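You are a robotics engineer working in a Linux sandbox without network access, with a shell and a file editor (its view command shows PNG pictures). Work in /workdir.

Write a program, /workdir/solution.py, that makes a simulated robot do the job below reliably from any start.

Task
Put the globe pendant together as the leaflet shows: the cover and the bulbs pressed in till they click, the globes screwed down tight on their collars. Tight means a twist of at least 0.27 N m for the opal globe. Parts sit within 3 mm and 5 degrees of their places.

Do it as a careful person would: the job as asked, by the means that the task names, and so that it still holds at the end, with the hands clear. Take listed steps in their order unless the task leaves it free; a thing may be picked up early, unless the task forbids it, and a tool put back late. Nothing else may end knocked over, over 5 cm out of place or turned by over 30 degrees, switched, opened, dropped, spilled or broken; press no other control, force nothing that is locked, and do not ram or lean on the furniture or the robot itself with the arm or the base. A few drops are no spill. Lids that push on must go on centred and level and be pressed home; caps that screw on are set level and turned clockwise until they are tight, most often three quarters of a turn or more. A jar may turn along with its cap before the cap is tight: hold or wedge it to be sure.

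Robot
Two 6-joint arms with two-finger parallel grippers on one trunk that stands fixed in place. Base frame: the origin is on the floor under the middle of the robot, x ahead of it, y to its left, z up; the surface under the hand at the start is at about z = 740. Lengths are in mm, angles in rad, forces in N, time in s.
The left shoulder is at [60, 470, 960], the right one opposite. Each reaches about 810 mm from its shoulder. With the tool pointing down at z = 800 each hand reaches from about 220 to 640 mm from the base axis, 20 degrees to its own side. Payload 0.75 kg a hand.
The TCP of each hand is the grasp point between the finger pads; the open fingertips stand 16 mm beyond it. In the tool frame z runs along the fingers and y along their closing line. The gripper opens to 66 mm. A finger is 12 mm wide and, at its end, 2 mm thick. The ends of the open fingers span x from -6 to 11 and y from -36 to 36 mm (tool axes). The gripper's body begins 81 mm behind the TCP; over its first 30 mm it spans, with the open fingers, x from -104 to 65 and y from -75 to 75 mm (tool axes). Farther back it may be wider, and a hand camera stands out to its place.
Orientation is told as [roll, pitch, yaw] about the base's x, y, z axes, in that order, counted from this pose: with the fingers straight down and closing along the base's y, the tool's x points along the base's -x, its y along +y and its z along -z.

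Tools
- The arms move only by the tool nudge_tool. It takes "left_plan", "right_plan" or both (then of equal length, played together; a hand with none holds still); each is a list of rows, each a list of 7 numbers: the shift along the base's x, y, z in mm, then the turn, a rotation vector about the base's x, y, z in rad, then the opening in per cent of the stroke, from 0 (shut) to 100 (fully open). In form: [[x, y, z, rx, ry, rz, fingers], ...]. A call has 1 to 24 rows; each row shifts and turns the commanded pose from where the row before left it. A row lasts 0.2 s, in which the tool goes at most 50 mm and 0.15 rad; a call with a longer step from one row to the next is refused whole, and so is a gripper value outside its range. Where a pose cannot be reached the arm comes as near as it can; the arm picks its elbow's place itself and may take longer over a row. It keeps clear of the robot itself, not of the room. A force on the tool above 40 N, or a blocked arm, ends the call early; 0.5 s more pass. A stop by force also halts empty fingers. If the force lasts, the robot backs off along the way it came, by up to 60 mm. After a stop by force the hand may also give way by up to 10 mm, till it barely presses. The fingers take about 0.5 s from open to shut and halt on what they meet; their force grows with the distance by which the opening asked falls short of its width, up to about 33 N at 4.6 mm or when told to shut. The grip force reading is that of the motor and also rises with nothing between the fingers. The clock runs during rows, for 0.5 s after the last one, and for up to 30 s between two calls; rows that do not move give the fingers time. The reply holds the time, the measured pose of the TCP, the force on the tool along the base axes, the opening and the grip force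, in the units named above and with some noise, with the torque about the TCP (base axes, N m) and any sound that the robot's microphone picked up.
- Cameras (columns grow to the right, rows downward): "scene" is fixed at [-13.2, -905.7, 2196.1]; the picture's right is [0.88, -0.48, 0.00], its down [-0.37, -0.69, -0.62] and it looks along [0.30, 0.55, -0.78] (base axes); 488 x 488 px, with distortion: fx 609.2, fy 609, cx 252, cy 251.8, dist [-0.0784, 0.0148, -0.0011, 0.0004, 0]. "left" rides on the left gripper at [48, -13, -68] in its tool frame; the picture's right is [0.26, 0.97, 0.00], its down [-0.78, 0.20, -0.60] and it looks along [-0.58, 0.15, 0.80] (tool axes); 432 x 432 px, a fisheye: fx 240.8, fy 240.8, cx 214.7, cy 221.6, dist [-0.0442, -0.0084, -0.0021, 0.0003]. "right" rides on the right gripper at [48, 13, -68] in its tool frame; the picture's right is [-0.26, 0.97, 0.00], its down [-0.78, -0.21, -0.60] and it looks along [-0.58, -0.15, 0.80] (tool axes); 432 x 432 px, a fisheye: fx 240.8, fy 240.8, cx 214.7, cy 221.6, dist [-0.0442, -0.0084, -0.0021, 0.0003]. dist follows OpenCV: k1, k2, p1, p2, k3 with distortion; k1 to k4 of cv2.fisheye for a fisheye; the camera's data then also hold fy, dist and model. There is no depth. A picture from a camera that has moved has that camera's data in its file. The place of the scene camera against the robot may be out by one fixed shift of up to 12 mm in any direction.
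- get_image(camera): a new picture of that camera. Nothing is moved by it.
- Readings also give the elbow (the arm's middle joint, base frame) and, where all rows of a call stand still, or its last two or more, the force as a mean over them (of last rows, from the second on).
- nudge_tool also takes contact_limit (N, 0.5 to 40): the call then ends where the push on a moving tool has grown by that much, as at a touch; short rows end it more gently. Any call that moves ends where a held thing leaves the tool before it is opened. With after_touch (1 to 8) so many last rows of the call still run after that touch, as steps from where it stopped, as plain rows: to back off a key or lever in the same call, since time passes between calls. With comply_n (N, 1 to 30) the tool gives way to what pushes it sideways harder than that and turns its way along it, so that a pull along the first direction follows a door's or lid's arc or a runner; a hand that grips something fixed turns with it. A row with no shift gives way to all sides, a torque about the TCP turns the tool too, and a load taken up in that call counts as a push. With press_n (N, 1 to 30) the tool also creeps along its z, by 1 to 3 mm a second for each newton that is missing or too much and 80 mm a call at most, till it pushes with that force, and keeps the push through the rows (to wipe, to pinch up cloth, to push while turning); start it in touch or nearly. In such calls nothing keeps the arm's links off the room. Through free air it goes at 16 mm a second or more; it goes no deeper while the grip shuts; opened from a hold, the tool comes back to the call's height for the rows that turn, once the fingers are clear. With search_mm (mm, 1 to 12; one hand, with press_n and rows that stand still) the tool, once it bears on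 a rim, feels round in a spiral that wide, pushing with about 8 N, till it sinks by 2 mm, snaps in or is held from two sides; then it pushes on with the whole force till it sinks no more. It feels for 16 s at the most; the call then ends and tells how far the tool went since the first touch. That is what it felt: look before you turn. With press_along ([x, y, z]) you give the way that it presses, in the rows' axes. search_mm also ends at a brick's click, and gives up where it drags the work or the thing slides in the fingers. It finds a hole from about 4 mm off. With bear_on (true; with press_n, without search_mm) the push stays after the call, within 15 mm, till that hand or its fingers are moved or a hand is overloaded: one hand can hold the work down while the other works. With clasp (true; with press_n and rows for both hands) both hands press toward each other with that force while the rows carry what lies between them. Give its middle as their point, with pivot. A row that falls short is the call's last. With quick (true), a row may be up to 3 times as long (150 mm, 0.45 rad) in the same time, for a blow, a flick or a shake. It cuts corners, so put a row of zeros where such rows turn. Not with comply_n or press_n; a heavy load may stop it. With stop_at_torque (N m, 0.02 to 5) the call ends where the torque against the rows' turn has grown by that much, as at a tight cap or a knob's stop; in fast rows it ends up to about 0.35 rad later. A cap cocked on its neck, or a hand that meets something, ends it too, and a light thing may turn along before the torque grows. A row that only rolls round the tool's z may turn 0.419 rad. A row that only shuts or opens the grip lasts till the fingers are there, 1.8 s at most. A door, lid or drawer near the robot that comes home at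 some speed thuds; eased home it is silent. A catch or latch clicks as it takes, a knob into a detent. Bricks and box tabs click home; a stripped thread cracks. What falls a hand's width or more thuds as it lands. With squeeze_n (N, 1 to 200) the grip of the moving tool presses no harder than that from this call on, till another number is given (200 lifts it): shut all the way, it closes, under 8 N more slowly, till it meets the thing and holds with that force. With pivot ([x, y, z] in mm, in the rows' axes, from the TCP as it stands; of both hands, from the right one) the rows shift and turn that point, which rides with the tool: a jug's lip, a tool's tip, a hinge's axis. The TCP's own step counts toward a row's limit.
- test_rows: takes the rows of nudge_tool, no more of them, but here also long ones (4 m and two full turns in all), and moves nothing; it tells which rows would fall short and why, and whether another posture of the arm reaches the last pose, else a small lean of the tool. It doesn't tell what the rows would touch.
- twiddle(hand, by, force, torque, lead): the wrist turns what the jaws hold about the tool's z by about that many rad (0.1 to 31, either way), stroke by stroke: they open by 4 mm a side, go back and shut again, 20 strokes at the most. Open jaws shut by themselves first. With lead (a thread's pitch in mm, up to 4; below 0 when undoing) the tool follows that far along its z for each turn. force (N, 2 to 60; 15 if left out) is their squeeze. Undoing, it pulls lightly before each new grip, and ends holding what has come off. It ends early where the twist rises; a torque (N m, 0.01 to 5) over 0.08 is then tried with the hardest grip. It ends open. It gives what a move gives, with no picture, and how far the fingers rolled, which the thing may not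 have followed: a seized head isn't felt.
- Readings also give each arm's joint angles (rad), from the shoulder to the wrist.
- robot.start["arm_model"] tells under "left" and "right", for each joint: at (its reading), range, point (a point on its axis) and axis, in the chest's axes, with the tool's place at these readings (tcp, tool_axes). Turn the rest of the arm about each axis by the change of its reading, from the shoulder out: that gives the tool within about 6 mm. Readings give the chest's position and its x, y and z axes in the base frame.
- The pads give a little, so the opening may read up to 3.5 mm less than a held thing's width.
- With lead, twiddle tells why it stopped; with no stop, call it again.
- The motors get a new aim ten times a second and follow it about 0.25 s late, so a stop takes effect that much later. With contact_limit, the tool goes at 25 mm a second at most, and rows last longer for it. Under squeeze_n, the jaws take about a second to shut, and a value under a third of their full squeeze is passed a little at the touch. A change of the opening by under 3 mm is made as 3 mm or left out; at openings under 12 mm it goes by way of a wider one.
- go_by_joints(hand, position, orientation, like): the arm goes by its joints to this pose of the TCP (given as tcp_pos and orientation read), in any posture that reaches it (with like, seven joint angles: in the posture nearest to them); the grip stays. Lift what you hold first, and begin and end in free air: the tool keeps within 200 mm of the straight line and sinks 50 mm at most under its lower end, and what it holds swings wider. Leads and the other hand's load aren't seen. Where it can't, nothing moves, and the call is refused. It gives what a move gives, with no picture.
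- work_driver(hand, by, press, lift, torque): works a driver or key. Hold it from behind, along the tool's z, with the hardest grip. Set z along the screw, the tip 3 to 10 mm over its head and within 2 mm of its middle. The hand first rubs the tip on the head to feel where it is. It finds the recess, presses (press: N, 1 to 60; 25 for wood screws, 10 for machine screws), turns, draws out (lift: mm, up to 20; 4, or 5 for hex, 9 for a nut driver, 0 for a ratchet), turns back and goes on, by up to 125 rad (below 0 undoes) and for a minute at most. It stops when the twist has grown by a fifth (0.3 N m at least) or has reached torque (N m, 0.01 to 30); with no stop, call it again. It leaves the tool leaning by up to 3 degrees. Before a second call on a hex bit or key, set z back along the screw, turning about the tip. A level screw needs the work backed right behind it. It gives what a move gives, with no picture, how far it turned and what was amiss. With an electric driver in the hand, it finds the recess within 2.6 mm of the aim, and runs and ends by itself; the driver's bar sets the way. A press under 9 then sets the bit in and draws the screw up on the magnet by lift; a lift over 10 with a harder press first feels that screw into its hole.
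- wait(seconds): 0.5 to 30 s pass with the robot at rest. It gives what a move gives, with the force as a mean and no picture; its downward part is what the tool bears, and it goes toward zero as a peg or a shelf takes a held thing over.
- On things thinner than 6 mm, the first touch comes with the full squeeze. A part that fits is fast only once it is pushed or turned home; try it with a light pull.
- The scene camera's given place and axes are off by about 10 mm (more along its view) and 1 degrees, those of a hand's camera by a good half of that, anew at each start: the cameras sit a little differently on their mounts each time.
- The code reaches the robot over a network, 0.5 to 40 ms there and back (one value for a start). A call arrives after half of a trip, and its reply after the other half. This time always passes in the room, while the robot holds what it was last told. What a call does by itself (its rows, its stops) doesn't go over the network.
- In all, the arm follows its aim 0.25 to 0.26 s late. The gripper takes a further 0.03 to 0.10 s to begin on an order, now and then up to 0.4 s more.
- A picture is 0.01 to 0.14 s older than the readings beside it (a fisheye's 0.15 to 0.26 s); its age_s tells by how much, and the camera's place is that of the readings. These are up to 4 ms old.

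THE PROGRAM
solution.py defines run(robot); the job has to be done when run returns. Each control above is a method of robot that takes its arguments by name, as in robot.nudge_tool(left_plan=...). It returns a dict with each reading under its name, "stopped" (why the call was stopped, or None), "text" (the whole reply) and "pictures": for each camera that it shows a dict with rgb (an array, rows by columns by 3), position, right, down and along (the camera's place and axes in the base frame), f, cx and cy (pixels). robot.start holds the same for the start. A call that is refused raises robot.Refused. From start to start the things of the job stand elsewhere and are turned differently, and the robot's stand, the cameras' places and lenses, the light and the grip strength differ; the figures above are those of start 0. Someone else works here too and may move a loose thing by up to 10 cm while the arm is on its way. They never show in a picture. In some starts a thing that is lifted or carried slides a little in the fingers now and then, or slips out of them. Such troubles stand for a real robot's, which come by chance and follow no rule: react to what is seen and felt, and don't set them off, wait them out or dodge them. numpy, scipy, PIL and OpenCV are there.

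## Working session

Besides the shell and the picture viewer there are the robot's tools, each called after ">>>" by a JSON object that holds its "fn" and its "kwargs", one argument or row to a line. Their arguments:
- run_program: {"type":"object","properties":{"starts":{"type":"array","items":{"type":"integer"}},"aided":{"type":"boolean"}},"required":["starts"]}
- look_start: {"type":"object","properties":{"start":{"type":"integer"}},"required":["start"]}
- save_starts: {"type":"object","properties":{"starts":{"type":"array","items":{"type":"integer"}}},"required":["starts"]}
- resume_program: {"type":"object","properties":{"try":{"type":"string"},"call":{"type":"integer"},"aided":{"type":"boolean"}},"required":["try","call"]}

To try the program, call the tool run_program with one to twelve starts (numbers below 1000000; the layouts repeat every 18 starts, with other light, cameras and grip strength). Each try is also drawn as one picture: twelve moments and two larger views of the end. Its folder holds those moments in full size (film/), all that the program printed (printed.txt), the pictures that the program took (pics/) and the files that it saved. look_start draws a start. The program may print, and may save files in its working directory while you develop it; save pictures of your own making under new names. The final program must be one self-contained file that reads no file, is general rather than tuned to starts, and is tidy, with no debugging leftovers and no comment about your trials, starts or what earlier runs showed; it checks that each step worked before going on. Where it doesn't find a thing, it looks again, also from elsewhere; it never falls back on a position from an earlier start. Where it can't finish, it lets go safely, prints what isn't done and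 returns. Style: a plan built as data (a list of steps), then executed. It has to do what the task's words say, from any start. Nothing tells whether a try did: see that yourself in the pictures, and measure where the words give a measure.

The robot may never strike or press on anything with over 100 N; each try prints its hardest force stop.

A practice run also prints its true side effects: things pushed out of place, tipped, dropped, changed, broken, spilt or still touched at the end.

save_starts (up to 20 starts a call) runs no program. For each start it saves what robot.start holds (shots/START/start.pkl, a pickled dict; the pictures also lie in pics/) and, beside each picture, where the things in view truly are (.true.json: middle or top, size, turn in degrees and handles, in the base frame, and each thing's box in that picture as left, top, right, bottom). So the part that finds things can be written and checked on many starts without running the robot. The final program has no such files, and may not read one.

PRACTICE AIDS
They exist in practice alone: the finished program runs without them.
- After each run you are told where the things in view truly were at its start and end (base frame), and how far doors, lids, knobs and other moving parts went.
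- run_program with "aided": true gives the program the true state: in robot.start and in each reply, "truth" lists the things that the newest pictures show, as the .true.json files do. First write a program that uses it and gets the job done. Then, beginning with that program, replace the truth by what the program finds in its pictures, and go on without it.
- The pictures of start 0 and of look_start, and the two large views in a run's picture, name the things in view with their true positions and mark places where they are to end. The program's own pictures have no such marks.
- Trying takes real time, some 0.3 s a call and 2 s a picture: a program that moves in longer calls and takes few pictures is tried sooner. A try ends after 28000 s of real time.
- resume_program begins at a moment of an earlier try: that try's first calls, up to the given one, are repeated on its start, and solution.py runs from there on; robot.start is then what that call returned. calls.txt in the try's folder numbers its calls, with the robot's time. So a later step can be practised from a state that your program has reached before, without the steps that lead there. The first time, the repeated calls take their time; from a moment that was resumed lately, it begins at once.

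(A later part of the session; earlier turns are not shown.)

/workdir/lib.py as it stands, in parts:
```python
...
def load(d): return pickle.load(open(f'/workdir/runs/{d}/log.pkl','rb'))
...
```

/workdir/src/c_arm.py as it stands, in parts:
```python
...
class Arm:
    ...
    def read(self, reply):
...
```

```bash
cd /workdir && cat src/b_view.py && cat src/c_arm.py
```

```text
TABLE = 740.0
GLOBE_R, GLOBE_UP = 30.0, 34.0
COLLAR_R, COLLAR_HOLE, COLLAR_H = 20.0, 10.6, 9.0


def ramp(x, low, high):
    return np.clip((x - low) / (high - low), 0, 1)


class View:
    """A picture, its lens, its camera's pose, and maps of how well each pixel fits each material."""

    def __init__(self, picture, pose):
        self.pose = pose
        self.focal = np.array([picture["f"], picture["fy"]])
        self.middle = np.array([picture["cx"], picture["cy"]])
        self.bend = np.array(picture["dist"], float)
        self.fisheye = picture["model"] == "fisheye"
        rgb = np.asarray(picture["rgb"], np.float32)
        self.size = np.array(rgb.shape[1::-1])
        soft = cv2.GaussianBlur(rgb, (0, 0), 0.6)
        blue = (soft[..., 2] > 1.14 * soft[..., 0] + 3) & (soft[..., 2] > 70) & (soft[..., 2] < 2.1 * soft[..., 0])
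        table = np.median(rgb[blue], 0) if blue.sum() > 1000 else np.array([120, 143, 174], np.float32)
        ratio = np.log((soft + 8) / (table + 8))
        self.colour = rgb / table.mean()
        self.warm = warm = ratio[..., 0] - ratio[..., 2]
        self.light = light = ratio.mean(2)
        lit = ramp(light, -1.0, -0.7)
        self.maps = {
            "thing": ramp(warm, 0.1, 0.24) * lit,
            "white": ramp(warm, 0.08, 0.22) * ramp(warm, 0.56, 0.44) * ramp(light, -0.7, -0.4),
            "brass": ramp(warm, 0.3, 0.55) * lit,
            "dark": ramp(light, -0.3, -0.8),
            "shine": light + 0.6 * warm,
        }
        self.clear = np.zeros(warm.shape, np.float32)
        self.clear[3:-3, 3:-3] = 1
        if self.fisheye:
            rows, columns = np.indices(warm.shape)
            self.clear *= np.hypot(columns - self.middle[0], rows - self.middle[1]) < 0.95 * self.focal[0]

    @property
    def eye(self):
        return self.pose[:3, 3]

    def spread(self, angle):
        """How far from the picture's middle, in focal lengths, a ray at this angle lands."""
        k = self.bend
        if self.fisheye:
            s = angle * angle
            return angle * (1 + s * (k[0] + s * (k[1] + s * (k[2] + s * k[3]))))
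        t = np.tan(np.minimum(angle, 1.0))
        return t * (1 + t * t * (k[0] + t * t * k[1]))

    def project(self, points, pose=None):
        pose = self.pose if pose is None else pose
        p = (np.asarray(points, float) - pose[:3, 3]) @ pose[:3, :3]
        off = np.maximum(np.hypot(p[..., 0], p[..., 1]), 1e-9)
        angle = np.minimum(np.arctan2(off, p[..., 2]), 1.6)
        return self.middle + self.focal * p[..., :2] * (self.spread(angle) / off)[..., None]

    def rays(self, pixels):
        p = (np.asarray(pixels, float) - self.middle) / self.focal
        angles = np.linspace(0, 1.5 if self.fisheye else 1.0, 600)
        angle = np.interp(norm(p), self.spread(angles), angles)[..., None]
        return np.concatenate([unit(p) * np.sin(angle), np.cos(angle)], -1) @ self.pose[:3, :3].T

    def at_height(self, pixels, z):
        rays = self.rays(pixels)
        return self.eye + rays * ((z - self.eye[2]) / np.minimum(rays[..., 2:], -1e-3))

    @staticmethod
    def sample(image, pixels):
        p = np.asarray(pixels, np.float32)
        flat = p.reshape(-1, p.shape[-2] if p.ndim > 1 else 1, 2)
        return cv2.remap(image, flat, None, cv2.INTER_LINEAR).reshape(p.shape[:-1] + image.shape[2:])

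    def shows(self, material, points):
        return self.sample(self.maps[material], self.project(points))

    def sees(self, points):
        return self.sample(self.clear, self.project(points)) > 0.99


def square_to(axis):
    """Two unit vectors that make a right-handed set with the axis."""
    u = unit(np.cross(axis, [1.0, 0, 0] if abs(axis[0]) < 0.9 else [0, 1.0, 0]))
    return u, np.cross(axis, u)


def arc(centre, u, v, radius, first=0.0, last=2 * np.pi, count=36):
    a = np.linspace(first, last, count + 1)[:, None]
    return centre + radius * (np.cos(a) * u + np.sin(a) * v)


def line(a, b, count=8):
    return np.linspace(a, b, count + 1)


def ball_outline(centre, radius, eye):
    distance = norm(eye - centre)
    axis = (eye - centre) / distance
    return arc(centre + axis * radius ** 2 / distance, *square_to(axis),
               radius * np.sqrt(max(1 - (radius / distance) ** 2, 0.01)), count=60)


class Fit:
    """Parameters of a shape fitted to the edges in pictures.

    shape(x, view) gives (curve, material) pairs; seen from the camera, the material is on the curve's left.
    """
    STEP = 0.5

    def __init__(self, views, shape, start, doubt, reaches=(6, 3, 2), hidden=None):
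        self.views, self.shape, self.hidden = views, shape, hidden
        self.x, start, doubt = np.array(start, float), np.array(start, float), np.array(doubt, float)
        steps = np.minimum(doubt * 0.01, 0.02)
        for reach in reaches:
            self.search(reach)
            base = self.misses(self.x)
            slopes = np.stack([(self.misses(self.x + d) - base) / d.sum() for d in np.diag(steps)], 1)
            change = np.zeros(len(start))
            for width in np.geomspace(reach, max(0.6, reach / 4), 6):
                miss = base + slopes @ change
                weight = self.strength / (1 + (miss / width) ** 2) ** 2
                self.firmness = slopes.T @ (slopes * weight[:, None]) + np.diag(doubt ** -2.0)
                pull = slopes.T @ (weight * miss) + (self.x + change - start) / doubt ** 2
                change -= np.linalg.solve(self.firmness, pull)
            self.x = self.x + change
        self.miss = self.misses(self.x)
        self.hits = (np.abs(self.miss) < 1.0) & (self.strength > 0.25)
        self.seen = float(self.open.mean())
        self.support = float(self.hits.sum() / max(self.open.sum(), 1))

    def trace(self, x, view):
        curves = self.shape(x, view)
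        points = np.concatenate([curve for curve, _ in curves])
        pixels = view.project(points)
        starts = np.ones(len(points), bool)
        starts[np.cumsum([len(curve) for curve, _ in curves]) - 1] = False
        i = np.flatnonzero(starts)
        return curves, (points[i] + points[i + 1]) / 2, pixels[i], pixels[i + 1]

    def misses(self, x):
        pixels = np.concatenate([self.trace(x, view)[2] for view in self.views])
        return np.sum((pixels - self.found) * self.normals, 1)

    def search(self, reach):
        parts = [self.search_view(view, reach) for view in self.views]
        self.found, self.normals, self.strength, self.open, self.curve = (np.concatenate(p) for p in zip(*parts))

    def search_view(self, view, reach):
        curves, points, a, b = self.trace(self.x, view)
        curve = np.repeat(np.arange(len(curves)), [len(c) - 1 for c, _ in curves])
        normals = unit((b - a)[:, ::-1] * [-1, 1])
        offsets = np.arange(-reach - 2.5, reach + 2.51, self.STEP)
        grid = a[:, None] + offsets[:, None] * normals[:, None]
        colour, clear = view.sample(view.colour, grid), view.sample(view.clear, grid) > 0.99
        inside = np.zeros(grid.shape[:2])
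        for material in {m for _, m in curves}:
            rows = np.array([m == material for _, m in curves])[curve]
            inside[rows] = view.sample(view.maps[material], grid[rows])
        edge = norm(colour[:, 5:-3] - colour[:, 3:-5]) + 0.5 * norm(colour[:, 6:-2] - colour[:, 2:-6])
        proper = ramp(inside[:, :-8] - inside[:, 8:], 0.0, 0.35) * clear[:, :-8] * clear[:, 8:]
        score = (np.sqrt(edge) * proper * np.exp(-0.5 * (offsets[4:-4] / (1.2 * reach)) ** 2))[:, 1:-1]
        score *= (edge[:, 1:-1] >= edge[:, :-2]) & (edge[:, 1:-1] > edge[:, 2:])
        n, k = np.arange(len(a)), score.argmax(1) + 1
        before, peak, after = edge[n, k - 1], edge[n, k], edge[n, k + 1]
        fine = np.clip(0.5 * (after - before) / np.maximum(2 * peak - before - after, 1e-6), -0.5, 0.5)
        shown = clear[:, len(offsets) // 2 - 4] & clear[:, len(offsets) // 2 + 4] & (norm(b - a) > 1e-3)
        if self.hidden:
            shown &= ~self.hidden(view, points)
        strength = ramp(peak, 0.04, 0.25) * proper[n, k] * (score[n, k - 1] > 0) * shown
        return a + normals * (offsets[k + 4] + fine * self.STEP)[:, None], normals, strength, shown, curve


def facing(centre, axis, eye):
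    """Unit vectors square to an axis: the one toward the eye and the one that it sees pointing right."""
    toward = eye - centre
    u = unit(toward - axis * (toward @ axis))
    return u, np.cross(axis, u)


def collar_shape(top, eye, axis=UP):
    u, v = facing(top, axis, eye)
    return [(arc(top, u, v, COLLAR_R, count=48), "shine"), (arc(top, u, -v, COLLAR_HOLE, count=28), "shine")]


def peaks(score, least, apart):
    tops = (score >= cv2.dilate(score, np.ones((apart, apart), np.uint8))) & (score > least)
    cells = sorted(np.argwhere(tops), key=lambda c: -score[c[0], c[1]])
    kept = []
    for cell in cells:
        if all(norm(cell - other) > apart / 2 for other in kept):
            kept.append(cell)
    return kept


class Plan:
    """A map of the table top, rows along x and columns along y."""
    CELL, CORNER, SHAPE = 2.0, np.array([130.0, -720.0]), (380, 740)

    @classmethod
    def points(cls, z):
        xy = np.moveaxis(np.indices(cls.SHAPE), 0, -1) * cls.CELL + cls.CORNER
        return np.dstack([xy, np.full(cls.SHAPE, z)])

    @classmethod
    def place(cls, cell, z):
        return np.append(cell * cls.CELL + cls.CORNER, z)

    @classmethod
    def ring_mean(cls, image, inner, outer):
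        n = int(outer / cls.CELL) + 1
        r = np.hypot(*np.mgrid[-n:n + 1, -n:n + 1]) * cls.CELL
        kernel = ((r >= inner) & (r <= outer)).astype(np.float32)
        return cv2.filter2D(image, -1, kernel / kernel.sum())


def spot_collars(view):
    pixels = view.project(Plan.points(TABLE + COLLAR_H))
    brass = view.sample(view.maps["brass"] * view.clear, pixels)
    score = Plan.ring_mean(brass, 13, 18) - np.maximum(0.7 * Plan.ring_mean(brass, 0, 6), Plan.ring_mean(brass, 25, 30))
    found = []
    for cell in peaks(score, 0.35, 15)[:10]:
        start = Plan.place(cell, TABLE + COLLAR_H)
        fit = Fit([view], lambda x, v: collar_shape(x, v.eye), start, [30, 30, 30], (3, 2, 1.5))
        if fit.support > 0.65 and fit.seen > 0.6 and norm(fit.x - start) < 0.2 * norm(start - view.eye):
            found.append(fit)
    return found


def spot_globes(view):
    white = (view.maps["white"] * view.clear > 0.5).astype(np.uint8)
    depth = cv2.distanceTransform(white, cv2.DIST_L2, 5)
    found = []
    for cell in peaks(depth, 6, 13)[:40]:
        start = view.at_height(cell[::-1], TABLE + GLOBE_UP)
        radius = view.focal[0] * GLOBE_R / norm(start - view.eye)
        if not 0.55 < depth[cell[0], cell[1]] / radius < 1.3:
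            continue
        fit = Fit([view], lambda x, v: [(ball_outline(x, GLOBE_R, v.eye), "white")], start, [40, 40, 40],
                  (max(4, int(radius / 2)), 4, 2, 1.5))
        if (fit.support > 0.6 and fit.seen > 0.55 and norm(fit.x - start) < 0.2 * norm(start - view.eye)
                and all(norm(fit.x - other.x) > GLOBE_R for other in found)):
            found.append(fit)
    return found
STROKE = 66.0
MOUNTS = {"left": frame([47.7, -12.7, -67.2], turn([-0.5438, -0.4183, 1.2641])),
          "right": frame([47.7, 12.7, -67.2], turn([-0.4485, -0.5822, 1.7592]))}


class Setback(Exception):
    """A step did not work; the scene is looked at anew before it is tried again."""


def between(a, b, share):
    return frame(a[:3, 3] + share * (b[:3, 3] - a[:3, 3]), turn(share * turn_of(b @ inverse(a))) @ a[:3, :3])


def apart(a, b):
    """The way between two poses in mm, counting a turn as the shift that takes as long."""
    return max(norm((b - a)[:3, 3]), 310 * norm(turn_of(b @ inverse(a))))


class Arm:
    """One arm, driven by where its tool truly is.

    errors holds the joints' offsets, the camera's shift and turn on its mount, and the shoulder's shift.
    lag is how far each joint's command leads the joint, which friction holds back by up to PLAY.
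    """
    STIFFNESS = np.array([43, 265, 227, 78, 37, 10.4])
    PLAY = np.array([2.0, 11.5, 7.0, 3.0, 2.5, 2.0]) / 1000

    def __init__(self, rig, hand):
        self.rig, self.hand = rig, hand
        start = rig.robot.start
        self.chain = Chain(np.add(start["chest position"], start["arm_model"][hand]["point"][1]))
        self.errors = np.zeros(15)
        self.lag = np.zeros(6)
        self.strain = np.zeros(6)
        self.opening = STROKE
        self.read(start)

    def read(self, reply):
        axes = Rotation.from_euler("xyz", reply[self.hand + "_orientation"]).as_matrix() @ tool_axes(0)
        mirror = np.array([-SIDE[self.hand], 1, 1, -SIDE[self.hand], 1, -SIDE[self.hand]])
        coarse = np.delete(reply[self.hand + "_joint angles"], 2) * mirror
        fine = self.chain.joints(frame(reply[self.hand + "_tcp_pos"], axes))
        self.q = fine if fine is not None and np.abs(fine - coarse).max() < 0.1 else coarse
        self.width = reply[self.hand + "_width"]
        self.force = np.array(reply[self.hand + "_force"])
        self.moment = np.array(reply[self.hand + "_moment"])

    def pose_at(self, q, errors=None):
        errors = self.errors if errors is None else errors
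        return shifted(self.chain.pose(q + errors[:6]), errors[12:])

    def mount(self, errors=None):
        errors = self.errors if errors is None else errors
        return frame(errors[6:9]) @ MOUNTS[self.hand] @ frame(axes=turn(errors[9:12]))

    @property
    def pose(self):
        return self.pose_at(self.q)

    def reach(self, pose):
        q = self.chain.reach(shifted(pose, -self.errors[12:]))
        return None if q is None else q - self.errors[:6]

    def joints(self, pose):
        q = self.chain.joints(shifted(pose, -self.errors[12:]))
        if q is None:
            raise Setback(f"the {self.hand} arm cannot reach that far")
        return q - self.errors[:6]

    def jacobian(self, point, q=None):
        """How a point of the tool shifts, and the tool turns, with each joint."""
        elbow, wrist, axes, tool = self.chain.links((self.q if q is None else q) + self.errors[:6])
        pivots = np.array([self.chain.shoulder, self.chain.shoulder, elbow, wrist, wrist, wrist])
        return np.vstack([np.cross(axes, apply(tool, point) - pivots).T, axes.T])

    def send(self, aims, **options):
        """Play a run of commanded joint angles, of which the first is the present command."""
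        poses = [self.chain.pose(q) for q in aims]
        rows = [[*(b - a)[:3, 3], *turn_of(b @ inverse(a)), 100 * self.opening / STROKE]
                for a, b in zip(poses, poses[1:])]
        for part in np.array_split(rows, -(-len(rows) // 24)):
            reply = self.rig.call("nudge_tool", **{self.hand + "_plan": part.tolist()}, **options)
            if reply["stopped"]:
                break
        return reply

    def follow(self, path, speed=170.0, load=None, point=(0, 0, 12)):
        """Go through joint angles that lie close together, easing in and out, with the commands leading.

        With a load (force and torque, base axes) the commands also bend the soft joints to exert it at the point.
        """
        def bend(q):
            if load is None:
                return np.zeros(6)
            return self.jacobian(point, q).T @ (load * np.repeat([0.001, 1], 3)) / self.STIFFNESS

        path = np.array([self.q, *path])
        poses = [self.chain.pose(q) for q in path]
        legs = [max(apart(a, b), 1e-6) for a, b in zip(poses, poses[1:])]
        way = np.r_[0, np.cumsum(np.maximum(legs, 130 * np.abs(np.diff(path, axis=0)).max(1)))]
        winding = apart(self.chain.pose(self.q + self.strain), self.chain.pose(self.q + bend(self.q)))
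        strides, count = np.zeros(1), 0
        while strides.sum() < way[-1] + 0.5 * winding:
            count += 1
            k = np.arange(count)
            strides = np.minimum(0.2 * speed, np.minimum(10 + 12 * k, 3 + 8 * k[::-1] ** 1.5))
        shares = np.r_[0, np.cumsum(strides)] / strides.sum()
        steps = np.stack([np.interp(shares * way[-1], way, joint) for joint in path.T], 1)
        aims, lag = [self.q + self.lag + self.strain], self.lag
        for before, step, share in zip(steps, steps[1:], shares[1:]):
            lag = np.where(np.abs(step - before) > 0.0004, np.sign(step - before) * self.PLAY, lag)
            aims.append(step + lag + (1 - share) * self.strain + share * bend(step))
        reply = self.send(np.array(aims))
        self.lag = lag
        self.strain = np.zeros(6) if load is None or reply["stopped"] else aims[-1] - self.q - lag
        if reply["stopped"]:
            raise Setback(f"the {self.hand} arm was stopped: {reply['stopped']}")
        return reply

    def glide(self, *poses, **manner):
        """Go through poses of the tool in straight lines."""
        path = []
        for a, b in zip([self.pose, *poses], poses):
            count = int(norm((b - a)[:3, 3]) / 8 + norm(turn_of(b @ inverse(a))) / 0.05) + 1
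            path += [self.joints(between(a, b, (k + 1) / count)) for k in range(count)]
        return self.follow(path, **manner)

    def settle(self, goal, point=(0, 0, 12), across=0.35, height=1.5, lean=0.7 * DEG):
        """Creep up on a pose, where it can without turning the two heavy joints back."""
        allowed = np.array([across, across, height, lean, lean, lean])
        boost = np.zeros(6)
        for _ in range(7):
            miss = np.r_[apply(goal, point) - apply(self.pose, point), turn_of(goal @ inverse(self.pose))] / allowed
            if np.abs(miss).max() < 1:
                break
            weights = np.array([2, 2, 1, 1, 1, 1])
            slopes = self.jacobian(point) / allowed[:, None]
            onward = np.sign(self.lag) * [0, 1, 1, 0, 0, 0]
            bounds = np.where(onward > 0, 0, -1.0), np.where(onward < 0, 0, 1.0)
            system = np.vstack([slopes * weights[:, None], np.diag([120, 40, 40, 10, 10, 10])])
            step = lsq_linear(system, np.r_[miss * weights, np.zeros(6)], bounds, method="bvls").x
            if np.abs(slopes @ step - miss).max() > 0.85:
                step = self.joints(goal) - self.q
            before = self.q
            self.follow([self.q + step + boost * (boost * step > 0)], 60)
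            stuck = (np.abs(step) > 0.001) & ((self.q - before) * np.sign(step) < 0.0007)
            boost = np.where(stuck, 0.25 * np.sign(step) * self.PLAY, 0)
        EVENTS.append(("settle", _, np.r_[apply(goal, point) - apply(self.pose, point), turn_of(goal @ inverse(self.pose)) / DEG]))  # dev

    def grip(self, opening, squeeze=200.0):
        self.opening = float(np.clip(opening, 0, STROKE))
        return self.send([self.q, self.q], squeeze_n=squeeze)


class Rig:
    """The robot: its calls, its two arms and its cameras."""

    def __init__(self, robot):
        self.robot = robot
        self.arms = {hand: Arm(self, hand) for hand in HANDS}

    def call(self, name, **arguments):
        try:
            reply = getattr(self.robot, name)(**arguments)
        except self.robot.Refused as refusal:
            raise Setback(f"{name} was refused: {refusal}") from refusal
        for arm in self.arms.values():
            arm.read(reply)
        return reply
```

```bash
cd /workdir && cat src/z_dev.py lib.py build.py mont.py && cat t9.py && cat t10.py
```

```text
# ---- development recorder (not in the final program)
import pickle as _pickle, time as _time, traceback as _tb
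_inner_run = run
EVENTS = []


class _Rec:
    def __init__(self, robot):
        self._r = robot; self.start = robot.start; self.Refused = robot.Refused
        self.log = [("start", {}, robot.start, 0)]

    def __getattr__(self, name):
        f = getattr(self._r, name)
        def call(**kw):
            t = _time.time()
            try:
                r = f(**kw)
            except self.Refused as e:
                self.log.append((name, kw, {"refused": str(e)}, _time.time() - t)); raise
            self.log.append((name, kw, r, _time.time() - t))
            return r
        return call


def run(robot):
    global REC
    REC = _Rec(robot)
    t, c = _time.time(), _time.process_time()
    try:
        _inner_run(REC)
    except Exception:
        print(_tb.format_exc())
    finally:
        with open("log.pkl", "wb") as f:
            _pickle.dump(REC.log, f)
        with open("events.pkl", "wb") as f:
            _pickle.dump(EVENTS, f)
        n = sum(e[0] == "get_image" for e in REC.log)
        print("real %.0f s, cpu %.0f s, %d calls, %d pics (%.0f s)" % (_time.time() - t, _time.process_time() - c, len(REC.log) - 1, n, sum(e[3] for e in REC.log if e[0] == "get_image")))
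import pickle,sys,glob,time,json,os
for _f in sorted(glob.glob('/workdir/src/[a-y]_*.py')):
    exec(compile(open(_f).read(),_f,'exec'))
from mont import mont
EVENTS=[]
np.set_printoptions(precision=1,suppress=True,linewidth=180)
def read(r,h):
    return frame(r[h+'_tcp_pos'],Rotation.from_euler('xyz',r[h+'_orientation']).as_matrix()@tool_axes(0))
def campose(p):
    u,_,vt=np.linalg.svd(np.array([p['right'],p['down'],p['along']]).T); return frame(p['position'],u@vt)
def load(d): return pickle.load(open(f'/workdir/runs/{d}/log.pkl','rb'))
def pics(L):
    for i,(n,kw,r,_) in enumerate(L):
        if 'clock' in r: last=r
        if n=='get_image': yield i,kw['camera'],r['pictures'][kw['camera']],last
def truths(L):
    T={}
    for n,kw,r,_ in L:
        for t in r.get('truth',[]): T[(t['name'],tuple(t['centre']))]=t
    return list(T.values())
def draw(rgb,fits,view,z=3,crop=None,size=None):
    im=cv2.resize(np.ascontiguousarray(rgb[...,::-1]),None,fx=z,fy=z,interpolation=cv2.INTER_CUBIC)
    allp=[]
    for f in fits:
        o=0
        for v in f.views:
            a=f.trace(f.x,v)[2]
            if v is view:
                allp.append(a)
                for k,p in enumerate(a):
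                    c=(0,200,0) if f.hits[o+k] else (0,0,255) if f.open[o+k] else (255,0,255)
                    cv2.circle(im,tuple(np.round(((p+.5)*z-.5)*4).astype(int)),4,c,-1,cv2.LINE_AA,2)
            o+=len(a)
    if crop and allp:
        P=np.clip(np.concatenate(allp),0,431); c=(P.min(0)+P.max(0))/2; r=(P.max(0)-P.min(0)).max()/2+crop
        im=cv2.getRectSubPix(im,(int(2*r*z),)*2,tuple(map(float,c*z)))
    if size: im=cv2.resize(im,(size,size),interpolation=cv2.INTER_AREA)
    return im
import sys,glob,os
args=sys.argv[1:]
final='final' in args
if final or not args or args[0]=='all':
    extra=[a for a in args if a not in('final','all')]
    args=[os.path.basename(f)[:-3] for f in sorted(glob.glob('src/[a-y]_*.py'))]+extra+([] if final else ['z_dev'])
out=''
for f in args:
    t=open(f if '/' in f else f'src/{f}.py').read()
    if final: t='\n'.join(l for l in t.split('\n') if not l.endswith('# dev'))
    out+=('\n\n' if out else '')+t.strip('\n')+'\n'
open('solution.py','w').write(out)
compile(out,'solution.py','exec')
import sys,cv2,numpy as np
def mont(ims,out,cols=4,scale=1.0,labels=None):
    ims=[cv2.resize(i,None,fx=scale,fy=scale,interpolation=cv2.INTER_CUBIC if scale>1 else cv2.INTER_AREA) for i in ims]
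    h=max(i.shape[0] for i in ims); w=max(i.shape[1] for i in ims)
    rows=(len(ims)+cols-1)//cols
    M=np.zeros((rows*h,cols*w,3),np.uint8)
    for k,i in enumerate(ims):
        i=np.ascontiguousarray(i)
        if labels: cv2.putText(i,str(labels[k]),(3,14),0,0.5,(0,255,255),1)
        M[k//cols*h:k//cols*h+i.shape[0],k%cols*w:k%cols*w+i.shape[1]]=i
    cv2.imwrite(out,M)
if __name__=='__main__':
    out,cols,scale=sys.argv[1],int(sys.argv[2]),float(sys.argv[3]); fs=sys.argv[4:]
    mont([cv2.imread(f) for f in fs],out,cols,scale,[f.split('/')[-1][:-4] for f in fs])
from lib import *
from scipy.optimize import least_squares
np.set_printoptions(precision=2,suppress=True,linewidth=200)
M0,R=pickle.load(open('cal.pkl','rb'))
keys=list(R);VS=[]
for s in (0,1,4,6,8,13):
    L=load(f'004_start{s}')
    for i,h,p,last in pics(L):
        if i<50 or last[h+'_width']<5: continue
        x=R[s,h][0]; v=View(p,np.eye(4)); v.w=last[h+'_width']; v.k=keys.index((s,h)); v.h=h; v.rgb=p['rgb']; VS.append(v)
mount=lambda h,x: frame(x[:3])@M0[h]@frame(axes=turn(x[3:6]*DEG))
v=VS[0]; Mi=inverse(mount('left',R[0,'left'][0][6:12]))
G=[]
for a,b in (((302,184),(150,146)),((295,202),(150,168)),((317,372),(73,345))):
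    z=least_squares(lambda P:np.r_[v.project(apply(Mi,P+[0,33,0]))-a,v.project(apply(Mi,(P+[0,33,0])*[1,-1,1]))-b],[0,0,0.]);print(z.x,z.fun);G.append(z.x)
def lineerr(P):
    u=v.project(apply(Mi,(P+[0,33,0])*[1,-1,1]))-(150,146); d=unit(np.array([20-150,174-146]))
    return np.r_[v.project(apply(Mi,P+[0,33,0]))-(385,243),u[0]*d[1]-u[1]*d[0]]
z=least_squares(lineerr,[15,15,-20.]);print(z.x);G.append(z.x)
def fingers(g,Mi,w,ey):
    A,B,C,D,A2,E=g.reshape(-1,3);out=[]
    for sg in (1,-1):
        segs=[(A,D,16,.06)]
        if sg*ey<w/2-10: segs+=[(C,B,24,.04),(B,A2,5,.2)]
        elif sg*ey>w/2+12: segs+=[(E,A2,16,.1)]
        for a,b,n,m in segs:
            c=(line(a+(b-a)*m,b+(b-a)*(1/n-m),n)+[0,w/2,0])*[1,sg,1]
            c=(line(a+(b-a)*m,b-(b-a)*m,n)+[0,w/2,0])*[1,sg,1]
            out.append((apply(Mi,c[::-sg]),'dark'))
    return out
g=np.r_[G[0],G[1],G[1]+(G[2]-G[1])*.9,G[3],G[0]-[0,1,0],20,4,-30]
ms=[R[k][0][6:12].copy() for k in keys]
for k in range(len(keys)):
    f=Fit([v for v in VS if v.k==k and v.w>30],lambda x,v:fingers(g,inverse(mount(v.h,x)),v.w,M0[v.h][1,3]+ms[v.k][1]),ms[k],[3,3,3,.1,.1,.1],(12,8,4,3)); ms[k]=f.x
ey=[M0[k[1]][1,3]+m[1] for k,m in zip(keys,ms)]
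shape=lambda x,v:fingers(x[:18],inverse(mount(v.h,x[18+6*v.k:24+6*v.k])),v.w,ey[v.k])
f=Fit(VS,shape,np.r_[g,np.ravel(ms)],np.r_[[2]*18,[1,1,1,.3,.3,.3]*12],(5,3,2,1.5))
print(f.support,f.miss[f.hits].std())
W=[np.linalg.cholesky(np.linalg.inv(R[k][1][6:12,6:12])).T for k in keys]
x0=f.x.copy()
def full(x):
    return np.r_[f.misses(x)[f.hits]/.6,(x[:18]-x0[:18])/3,(x[[2,5,14]]-15.7)/.3,np.ravel([W[k]@(x[18+6*k:24+6*k]-R[keys[k]][0][6:12]) for k in range(12)])]
z=least_squares(full,f.x,max_nfev=6); f.x=z.x; print(z.x[:18].reshape(-1,3),f.misses(z.x)[f.hits].std())
for k in range(12): print(keys[k],z.x[18+6*k:24+6*k],z.x[18+6*k:24+6*k]-R[keys[k]][0][6:12])
pickle.dump({keys[k]:z.x[18+6*k:24+6*k] for k in range(12)},open('mounts.pkl','wb'))
mont([draw(VS[k].rgb,[f],VS[k],2,size=800) for k in (0,7)],'v/a.png',2)
from lib import *
np.set_printoptions(precision=2,suppress=True,linewidth=200)
M0,R=pickle.load(open('cal.pkl','rb'))
def true_cam(s,h,last):
    x=R[s,h][0];c=Chain([60,470*SIDE[h],960]);q=c.joints(read(last,h))
    return frame(x[12:15])@c.pose(q+x[:6]*DEG)@frame(x[6:9])@M0[h]@frame(axes=turn(x[9:12]*DEG))
def mk(s,h,p,last):
    v=View(p,true_cam(s,h,last)); v.clear*=cv2.dilate(cv2.morphologyEx((v.light<-0.8).astype(np.uint8),cv2.MORPH_OPEN,np.ones((13,13),np.uint8)),np.ones((9,9),np.uint8))==0
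    v.rgb=p['rgb']; return v
def flanks(c,r,z0,z1,eye,m,n=6):
    u,v=facing(c,UP,eye); a=np.arccos(r/norm((eye-c)[:2]))
    R_,L_=c+r*(np.cos(a)*u+np.sin(a)*v),c+r*(np.cos(a)*u-np.sin(a)*v)
    return [(line(R_+z0*UP,R_+z1*UP,n),m),(line(L_+z1*UP,L_+z0*UP,n),m)]
def rect(c,a,b,m,n=(8,6),cut=.1):
    P=c+np.array([[a,-b,0],[a,b,0],[-a,b,0],[-a,-b,0],[a,-b,0]])
    return [(line(p+(q-p)*cut,q,n[(k+1)%2]),m) for k,(p,q) in enumerate(zip(P,P[1:]))]
names='plate xi xo hi ho rs hs rc hc sl sw bl bw bh'.split()
def canopy(d,eye):
    plate,xi,xo,hi,ho,rs,hs,rc,hc,sl,sw,bl,bw,bh=d
    out=rect(UP*plate,190,50,'shine',(40,10),.03)+rect(UP*bh,bl,bw,'white')
    for x,h in((-xo,ho),(-xi,hi),(xi,hi),(xo,ho)):
        c=np.array([x,0,h]);u,v=facing(c,UP,eye)
        out+=flanks(c,rs,-hs+4,-2,eye,'white')+flanks(c,rc,-hs-hc+2,-hs,eye,'brass')+rect(c,sl,sw,'dark',(5,2),.2)
        out+=[(arc(c,u,v,rs-.7,2.2,4.2,8),'white'),(arc(c-UP*hs,u,v,rs,-1,1,8),'white'),(arc(c-UP*hs,u,v,rc,-1,1,8),'shine')]
    return out
if __name__=='__main__':
  VS=[]
  C=frame([577,-59,740],rot_z(-80*DEG))
  for i,h,p,last in pics(load('003_start4')):
    if i in (8,10,12,14,16,2): v=mk(4,h,p,last); v.pose=inverse(C)@v.pose; v.k=len(VS); VS.append(v)
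  for i,h,p,last in pics(load('004_start4')):
    v=mk(4,h,p,last); v.pose=inverse(C)@v.pose
    if norm(v.eye)<380 and v.sees([[0,0,0],[150,0,90],[-150,0,90]]).sum()>1: v.k=len(VS); VS.append(v)
  d=np.array([12,52,148,127,97,10.2,18,14,22,7,3,17,12,26])
  def shape(d,x,v):
    T=frame(x[:3],turn(x[3:]*DEG)); return [(apply(T,c),m) for c,m in canopy(d,apply(inverse(T),v.eye))]
  f=Fit(VS,lambda x,v:shape(x[:14],x[14+6*v.k:20+6*v.k],v),np.r_[d,np.zeros(6*len(VS))],np.r_[[5]*3,.1,[5]*10,[1,1,1,.2,.2,.2]*len(VS)],(10,8,6,4,3,2,2,1.5))
  print(len(VS),dict(zip(names,f.x[:14].round(2).tolist())),f.support,f.miss[f.hits].std());print(f.x[14:].reshape(-1,6))
  mont([draw(v.rgb,[f],v,4,crop=5,size=700) for v in VS[1:5]],'v/a.png',2)
```

```bash
cd /workdir && cat exp/cal.py exp/e3.py
```

```text
CAL={545.0: {'s': 0, 'left': [-0.00205, 0.00315, -0.00261, 0.00256, 0.02042, -0.00274, -3.32606, -3.4212, -7.55867, -0.01101, -0.0027, 0.00054, 3.57898, 1.08385, -0.99105], 'right': [-0.00655, 0.00304, -0.00385, 0.03056, 0.02081, 0.0518, -2.08056, 0.4429, -5.89999, 0.00241, -0.0015, 0.00551, 4.20604, -2.45221, -0.00755]}, 570.0: {'s': 1, 'left': [-0.01867, 0.00334, 0.00661, 0.0616, 0.00336, 0.01779, 0.08615, 3.6703, 6.8686, -0.00644, 0.00067, -0.00579, 3.56136, -1.24247, 0.89832], 'right': [0.00019, -0.00637, -0.00472, 0.00252, 0.02951, -0.05365, -0.48084, 6.19498, -3.18345, 0.00451, 0.00185, 0.00127, 2.61507, -0.31563, -4.15673]}, 577.0: {'s': 4, 'left': [0.00408, 0.00801, 0.00836, -0.01543, 0.0049, -0.00881, 1.51057, -4.87997, 1.36053, 0.00108, -3e-05, -0.00392, 5.75596, 1.12038, 3.74887], 'right': [-0.00458, 0.00256, -0.00862, 0.01363, -0.0054, 0.01838, -1.8384, 3.86197, 6.05298, 0.00452, 0.00186, -0.0016, -4.77245, -0.27401, -0.94047]}, 600.0: {'s': 6, 'left': [-0.00942, 0.00366,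 -0.01271, 0.03154, -0.01282, -0.03184, 3.1315, 5.08042, 0.3489, 0.0049, -0.00547, -0.00503, -7.32251, -0.54793, -2.70676], 'right': [-0.00475, -0.00042, -0.00467, 0.02278, -0.0029, 0.05872, 2.47398, 1.559, -9.58577, -0.00857, 0.01293, 0.00328, -1.46811, -1.98077, -0.83717]}, 523.0: {'s': 8, 'left': [0.02429, -0.01093, 0.00297, -0.07395, 0.01461, 0.0107, -4.23259, 0.05729, 9.15587, -0.00072, -0.00912, -0.00541, 2.56231, 2.12957, -4.17383], 'right': [-0.00123, 0.00157, 0.0007, 0.00134, -0.03161, -0.0275, 2.2637, -5.46204, 0.99474, -0.00355, -0.00734, 0.00438, -7.22107, 1.10309, 0.34357]}, 528.0: {'s': 13, 'left': [-0.00132, 0.0054, -0.00647, 0.00267, 0.03155, 0.09512, -2.87038, -4.59698, -3.9068, -0.00211, 0.00396, 0.003, 4.64069, 0.44379, -2.26738], 'right': [-0.0048, 0.00501, 0.00717, 0.01426, -0.04183, 0.01707, -1.32748, 1.94474, 0.65388, -0.00233, 0.00425, 0.00491, -5.83716, 0.08659, 4.1206]}}
np.set_printoptions(precision=1,suppress=True,linewidth=180)
def setup(robot):
    rig=Rig(robot); TR=robot.start['truth']
    t=[t for t in TR if 'canopy' in t['name']][0]; c=CAL[t['centre'][0]]
    for h in HANDS: rig.arms[h].errors=np.array(c[h])
    return rig,c['s'],TR
def extra(r):
    return ' | '.join(l for l in r['text'].split('\n') if not l.startswith(('left','right','chest','clock')))
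def say(tag,a,r=None):
    print(tag,a.pose[:3,3],'w',a.width,'F',a.force,'M',a.moment.tolist(),extra(r) if r else '')
def near(TR,name,p):
    return min([t for t in TR if name in t['name']],key=lambda t:norm(np.array(t['centre'])[:len(p)]-p))
def snap(a,name,tag='',cam=None):
    r=a.rig.robot.get_image(camera=cam or a.hand)
    try:
        t=near(r['truth'],name,a.pose[:3,3]); print('  pic',len(REC.log)-1,tag,name,t['centre'],t['yaw'],t['tilt'],'in hand',apply(inverse(a.pose),t['centre']))
    except ValueError: print('  pic no',name)
    return r['truth']
def az(a,p): return np.arctan2(*(np.array(p)[:2]-a.chain.shoulder[:2])[::-1])
def jm(a,T): a.follow(np.linspace(a.q,a.joints(T),30)[1:])
def at(p,R,pt): return frame(np.array(p)-R@np.array(pt),R)
def cpose(TR):
    t=[t for t in TR if 'canopy' in t['name']][0]; return frame([*t['centre'][:2],740],rot_z(t['yaw']*DEG))
def run(robot):
    rig,s,TR=setup(robot); L,R=rig.arms['left'],rig.arms['right']; C=cpose(TR); cy=np.arctan2(C[1,0],C[0,0])
    def last(): return REC.log[-1][2]
    def ex(): return ' | '.join(l for l in last()['text'].split('\n') if not l.startswith(('left','right','chest','clock')))
    def st(tag,a,name):
        t=near(last()['truth'],name,apply(a.pose,[0,0,10])); c=cpose(last()['truth'])
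        print(tag,'z %.1f'%a.pose[2,3],'w',a.width,'F',a.force,'M',a.moment.tolist(),'obj',apply(inverse(c),t['centre']),t['yaw'],t['tilt'],ex()); return t
    def pick(a,T,op,name,sq=200,up=90):
        jm(a,frame([*T[:2,3],900],T[:3,:3])); a.opening=op; a.glide(shifted(T,[0,0,45])); a.settle(shifted(T,[0,0,42]),across=.8); robot.get_image(camera='scene')
        a.glide(shifted(T,[0,0,1]),speed=60); a.settle(T,across=.8); a.grip(0,sq)
        a.glide(shifted(T,[0,0,up])); t=st('lifted',a,name); return apply(inverse(a.pose),t['centre']),t
    def over(a,T,h=3):
        a.glide(frame([*a.pose[:2,3],920],a.pose[:3,:3])); jm(a,frame([*T[:2,3],max(915,T[2,3]+15)],T[:3,:3]))
        a.glide(shifted(T,[0,0,h+5]),speed=60); a.settle(shifted(T,[0,0,h]))
    def head(a,p,lean,pt):
        best=None
        for d in range(-70,71,5):
            Rg=tool_axes(az(a,p)+d*DEG,lean); q=a.reach(at(p,Rg,pt))
            if q is not None and q[4]>0.45 and a.reach(shifted(at(p,Rg,pt),[0,0,170])) is not None and (best is None or abs(d)<best[0]): best=abs(d),Rg
        return best[1]
    def push(a,T,F,pt,dz=0):
        z=apply(a.pose,pt)[2]-apply(T,pt)[2]
        a.glide(shifted(T,[0,0,z-dz]),speed=25,load=np.array([0,0,-F,0,0,0.]),point=pt)
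    def collar(a,p,sock,lean,test=False):
        t=near(TR,'collar',p); p=[*t['centre'][:2],746 if lean else 744.5]; pt=[5,0,12.5] if lean else [3,0,12.5]
        h,t=pick(a,at(p,head(a,p,lean,pt),pt),56,'collar')
        T=at(sock+[0,0,4.5],tool_axes(az(a,sock),lean),h); over(a,T); st('hover',a,'collar'); robot.get_image(camera=a.hand)
        if test:
            for d in ([3,0],[2,0],[1,0],[0,3],[0,2],[0,1]):
                U=shifted(T,[*d,0]); a.settle(shifted(U,[0,0,2]),h); st(f'off {d}',a,'collar'); push(a,U,1.5,h,5); st('   down',a,'collar'); a.glide(shifted(U,[0,0,8]),speed=40)
            a.settle(shifted(T,[0,0,2]),h)
        for k in range(6): push(a,T,0,h,4.5); st('down',a,'collar')
        a.grip(56); a.glide(shifted(a.pose,[0,0,50])); st('left',a,'collar')
    def globe(a,p,sock,lean,first,last_,step,strokes):
        t=near(TR,'globe',p); p=[*t['centre'][:2],774]; pt=[1,0,6]
        h,t=pick(a,at(p,head(a,p,lean,pt),pt),66,'globe'); h=h+a.pose[2,:3]*2
        T=at(sock+[0,0,34],tool_axes(az(a,sock),lean),h); over(a,T); st('hover',a,'globe'); robot.get_image(camera=a.hand)
        for k in range(4): push(a,T,0,h,4); t=st('down',a,'globe')
        for n in range(strokes):
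            c=apply(cpose(last()['truth']),apply(inverse(C),sock)); c[2]=t['centre'][2]+2
            P=lambda d:at(c,tool_axes(az(a,sock)+d*DEG,lean),pt)
            now=wrap(np.arctan2(-a.pose[0,1],a.pose[1,1])-az(a,sock))/DEG
            a.grip(66); a.glide(*[P(d) for d in np.linspace(now,first,12)]); a.settle(P(first),pt,across=.6); st('back',a,'globe'); a.grip(0); st('grip',a,'globe')
            for d in np.arange(first-step,last_-1,-step):
                a.glide(*[P(e) for e in np.linspace(d+step,d,4)[1:]],load=np.array([0,0,-3,0,0,0.]),point=pt)
                now=wrap(np.arctan2(-a.pose[0,1],a.pose[1,1])-az(a,sock))/DEG
                t=st(f'{n} {d} lag {now-d:.1f}',a,'globe')
                if now-d>(8 if lean==0 else 14): break
            if now-d>(8 if lean==0 else 14): break
        a.glide(P(now),speed=60); st('eased',a,'globe'); a.glide(a.pose,speed=25,load=np.array([0,0,5,0,0,0.])); st('pull',a,'globe'); a.glide(a.pose,speed=25)
        a.grip(66); a.glide(shifted(a.pose,-45*a.pose[:3,2])); robot.get_image(camera=a.hand); st('left',a,'globe')
    if s==13:
        robot.get_image(camera='scene')
        for a,x in ((R,150),(L,-150)):
            p=apply(cpose(last()['truth']),[x,0,28]); T=at(p,tool_axes(0,45*DEG),[3,0,8])
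            jm(a,shifted(T,[-50,0,130])); a.opening=50; a.glide(shifted(T,[-50,0,20])); a.glide(T,speed=60); a.settle(T,across=1); a.grip(0); st('grip',a,'canopy'); robot.get_image(camera=a.hand)
            for k in range(1,10):
                a.glide(shifted(T,[-10*k,0,0]),speed=40,load=np.array([-8.,0,0,0,0,0])); print(k,a.pose[:3,3]-T[:3,3],a.force,near(last()['truth'],'canopy',[0,0])['centre'],ex())
            a.glide(a.pose,speed=40); a.grip(50); a.glide(shifted(a.pose,[-50,0,30])); a.glide(shifted(a.pose,[0,0,130])); jm(a,frame([250,400*SIDE[a.hand],980],tool_axes(0)))
    if s==0:
        jm(R,frame([250,-400,980],tool_axes(0))); sock=apply(C,[-150,0,92])
        collar(L,[305,156],sock,0); globe(L,[383,133],sock,0,135,-135,22.5,5)
    if s==6:
        jm(R,frame([250,-400,980],tool_axes(0))); sock=apply(C,[-60,0,127])
        collar(L,[459,105],sock,42*DEG); globe(L,[643,215],sock,52*DEG,36,-36,24,14)
    if s==8:
        jm(R,frame([250,-400,980],tool_axes(0)))
        t=near(TR,'cover',[0,0]); hd=(t['yaw']-90)*DEG
        h,t=pick(L,at([*t['centre'][:2],752],tool_axes(hd,50*DEG),[3,0,10]),62,'cover')
        T=at(apply(C,[0,0,40]),tool_axes(cy+np.pi/2,50*DEG),h)
        jm(L,shifted(T,[-70,0,70])); L.glide(shifted(T,[0,0,10]),speed=60); L.settle(shifted(T,[0,0,3]),h); st('hover',L,'cover'); robot.get_image(camera='left')
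        for d in ([3,0],[2,0],[1,0],[0,3],[0,2],[0,1]):
            U=shifted(T,[*d,0]); L.settle(shifted(U,[0,0,2]),h); st(f'off {d}',L,'cover'); push(L,U,1,h,5); st('   down',L,'cover'); L.glide(shifted(U,[0,0,8]),speed=40)
        L.settle(shifted(T,[0,0,2]),h)
        for k in range(4): push(L,T,0,h,5); st('down',L,'cover')
        for F in (3,6,9,12,15,18,21,24): push(L,T,F,h); st(f'F{F}',L,'cover')
        robot.get_image(camera='left'); push(L,T,0,h); push(L,T,-4,h); st('pull',L,'cover'); L.glide(L.pose,speed=30); L.grip(56); L.glide(shifted(L.pose,[-50,0,50])); robot.get_image(camera='left'); st('left',L,'cover')
    if s==1:
        jm(L,frame([250,400,980],tool_axes(0)))
        t=near(TR,'bulb',[625,-412]); sock=apply(C,[150,0,92])
        h,t=pick(R,at([*t['centre'][:2],770],tool_axes((t['yaw']+90)*DEG,20*DEG),[3,0,10]),40,'bulb')
        h=h-R.pose[2,:3]*21; P=lambda d:at(sock+[d[0],d[1],0],tool_axes(d[2]*DEG,20*DEG),h); T=P([0,0,0]); over(R,T); robot.get_image(camera='right')
        for d in ([3,0,0],[2,0,0],[1,0,0],[0,0,0],[-1,0,0],[-2,0,0],[-3,0,0],[0,3,0],[0,2,0],[0,1,0],[0,-1,0],[0,-2,0],[0,0,6],[0,0,12],[0,0,20]):
            U=P(d); R.glide(shifted(U,[0,0,5]),speed=60); R.settle(shifted(U,[0,0,2]),h,height=1); p0=apply(R.pose,h)-sock; push(R,U,1.5,h,5); print(d,p0,apply(R.pose,h)-sock,R.force,ex())
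            if d[0]==3 or d[1]==2: robot.get_image(camera='right')
            R.glide(shifted(U,[0,0,9]),speed=40)
        R.settle(shifted(T,[0,0,2]),h)
        for k in range(3): push(R,T,0,h,4); st('down',R,'bulb')
        for F in (3,6,9,12,15,18,21,24): push(R,T,F,h); st(f'F{F}',R,'bulb')
        robot.get_image(camera='right'); push(R,T,0,h); push(R,T,-4,h); st('pull',R,'bulb'); R.glide(R.pose,speed=30); R.grip(40); R.glide(shifted(R.pose,[0,0,40])); robot.get_image(camera='right'); st('left',R,'bulb')
    if s==4:
        jm(L,frame([250,400,980],tool_axes(0)))
        collar(R,[447,-11],apply(C,[60,0,127]),35*DEG,True)
        jm(R,frame([330,-90,990],tool_axes(0))); R.grip(66)
        jm(L,frame([300,120,1030],tool_axes(-80*DEG,60*DEG)))
        for k in range(-6,7):
            jm(R,frame([330,-90,990],tool_axes((55+26*k)*DEG))); robot.get_image(camera='left')
```

```bash
cd /workdir && python3 mont.py v/a.png 3 1.3 start0/pics/000_scene.png start0/pics/000_left.png start0/pics/000_right.png; ls runs/006_start1/pics runs/006_start8/pics runs/006_start0/pics; python3 -c "
import pickle
for s in (0,8):
    d=pickle.load(open(f'shots/{s}/start.pkl','rb'))
    print(d.keys())
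import json,glob
for f in glob.glob('shots/0/pics/*scene*true.json'):
    print(open(f).read()[:1500])
"
```

```text
runs/006_start0/pics:
000_left.json
000_left.png
000_right.json
000_right.png
000_scene.json
000_scene.png
010_scene.json
010_scene.png
032_left.json
032_left.png
048_scene.json
048_scene.png
066_left.json
066_left.png

runs/006_start1/pics:
000_left.json
000_left.png
000_right.json
000_right.png
000_scene.json
000_scene.png
011_scene.json
011_scene.png
026_right.json
026_right.png
034_right.json
034_right.png
108_right.json
108_right.png
192_right.json
192_right.png
199_right.json
199_right.png

runs/006_start8/pics:
000_left.json
000_left.png
000_right.json
000_right.png
000_scene.json
000_scene.png
006_scene.json
006_scene.png
023_left.json
023_left.png
101_left.json
101_left.png
108_left.json
108_left.png
dict_keys(['stopped', 'text', 'clock', 'left_tcp_pos', 'left_orientation', 'left_force', 'left_moment', 'left_width', 'left_finger_force', 'left_joint angles', 'left_elbow', 'right_tcp_pos', 'right_orientation', 'right_force', 'right_moment', 'right_width', 'right_finger_force', 'right_joint angles', 'right_elbow', 'chest position', 'chest axes', 'pictures', 'arm_model'])
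dict_keys(['stopped', 'text', 'clock', 'left_tcp_pos', 'left_orientation', 'left_force', 'left_moment', 'left_width', 'left_finger_force', 'left_joint angles', 'left_elbow', 'right_tcp_pos', 'right_orientation', 'right_force', 'right_moment', 'right_width', 'right_finger_force', 'right_joint angles', 'right_elbow', 'chest position', 'chest axes', 'pictures', 'arm_model'])
{"time_s": 0.0, "things": [{"name": "pendant canopy", "centre": [545.0, 8.0, 803.0], "size": [380.0, 100.0, 127.0], "yaw": -93.0, "tilt": 0, "foot_top_z": [740.0, 867.0], "box": [224, 225, 313, 339]}, {"name": "brass collar", "centre": [305.0, 156.0, 744.0], "size": [42.0, 40.0, 9.0], "yaw": 113.0, "tilt": 0, "foot_top_z": [740.0, 749.0], "box": [163, 271, 178, 284]}, {"name": "brass collar", "centre": [373.0, 60.0, 744.0], "size": [42.0, 40.0, 9.0], "yaw": -79.0, "tilt": 0, "foot_top_z": [740.0, 749.0], "box": [198, 285, 212, 299]}, {"name": "brass collar", "centre": [397.0, -59.0, 744.0], "size": [42.0, 40.0, 9.0], "yaw": 50.0, "tilt": 0, "foot_top_z": [740.0, 749.0], "box": [225, 311, 239, 326]}, {"name": "brass collar", "centre": [642.0, 98.0, 744.0], "size": [42.0, 40.0, 9.0], "yaw": 86.0, "tilt": 0, "foot_top_z": [740.0, 749.0], "box": [272, 242, 286, 254]}, {"name": "terminal cover", "centre": [707.0, -176.0, 750.0], "size": [46.0, 36.0, 20.0], "yaw": 0.0, "tilt": 0, "foot_top_z": [740.0, 760.0], "box": [337, 294, 358, 314]}, {"name": "capsule bulb", "centre": [336.0, 36.0, 747.0], "size": [15.0, 15.0, 42.0], "yaw": -40.0, "tilt": 91, "foot_top_z": [738.0, 756.0], "box": [193, 295, 200, 310]}, {"name": "opal globe", "centre": [568.0, 627.0, 765.0], "size": [60.0, 60.0, 64.0], "yaw": -7.0, "tilt": 78, "foot_top_z": [719.0, 811.0], "box": [176, 141, 193, 159]}, {"name": "capsule bulb", "centre": [682.0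, -120.0, 761.0], "size": [15.0, 15.0, 42.0], "yaw": 102.0, "tilt": 0,
```

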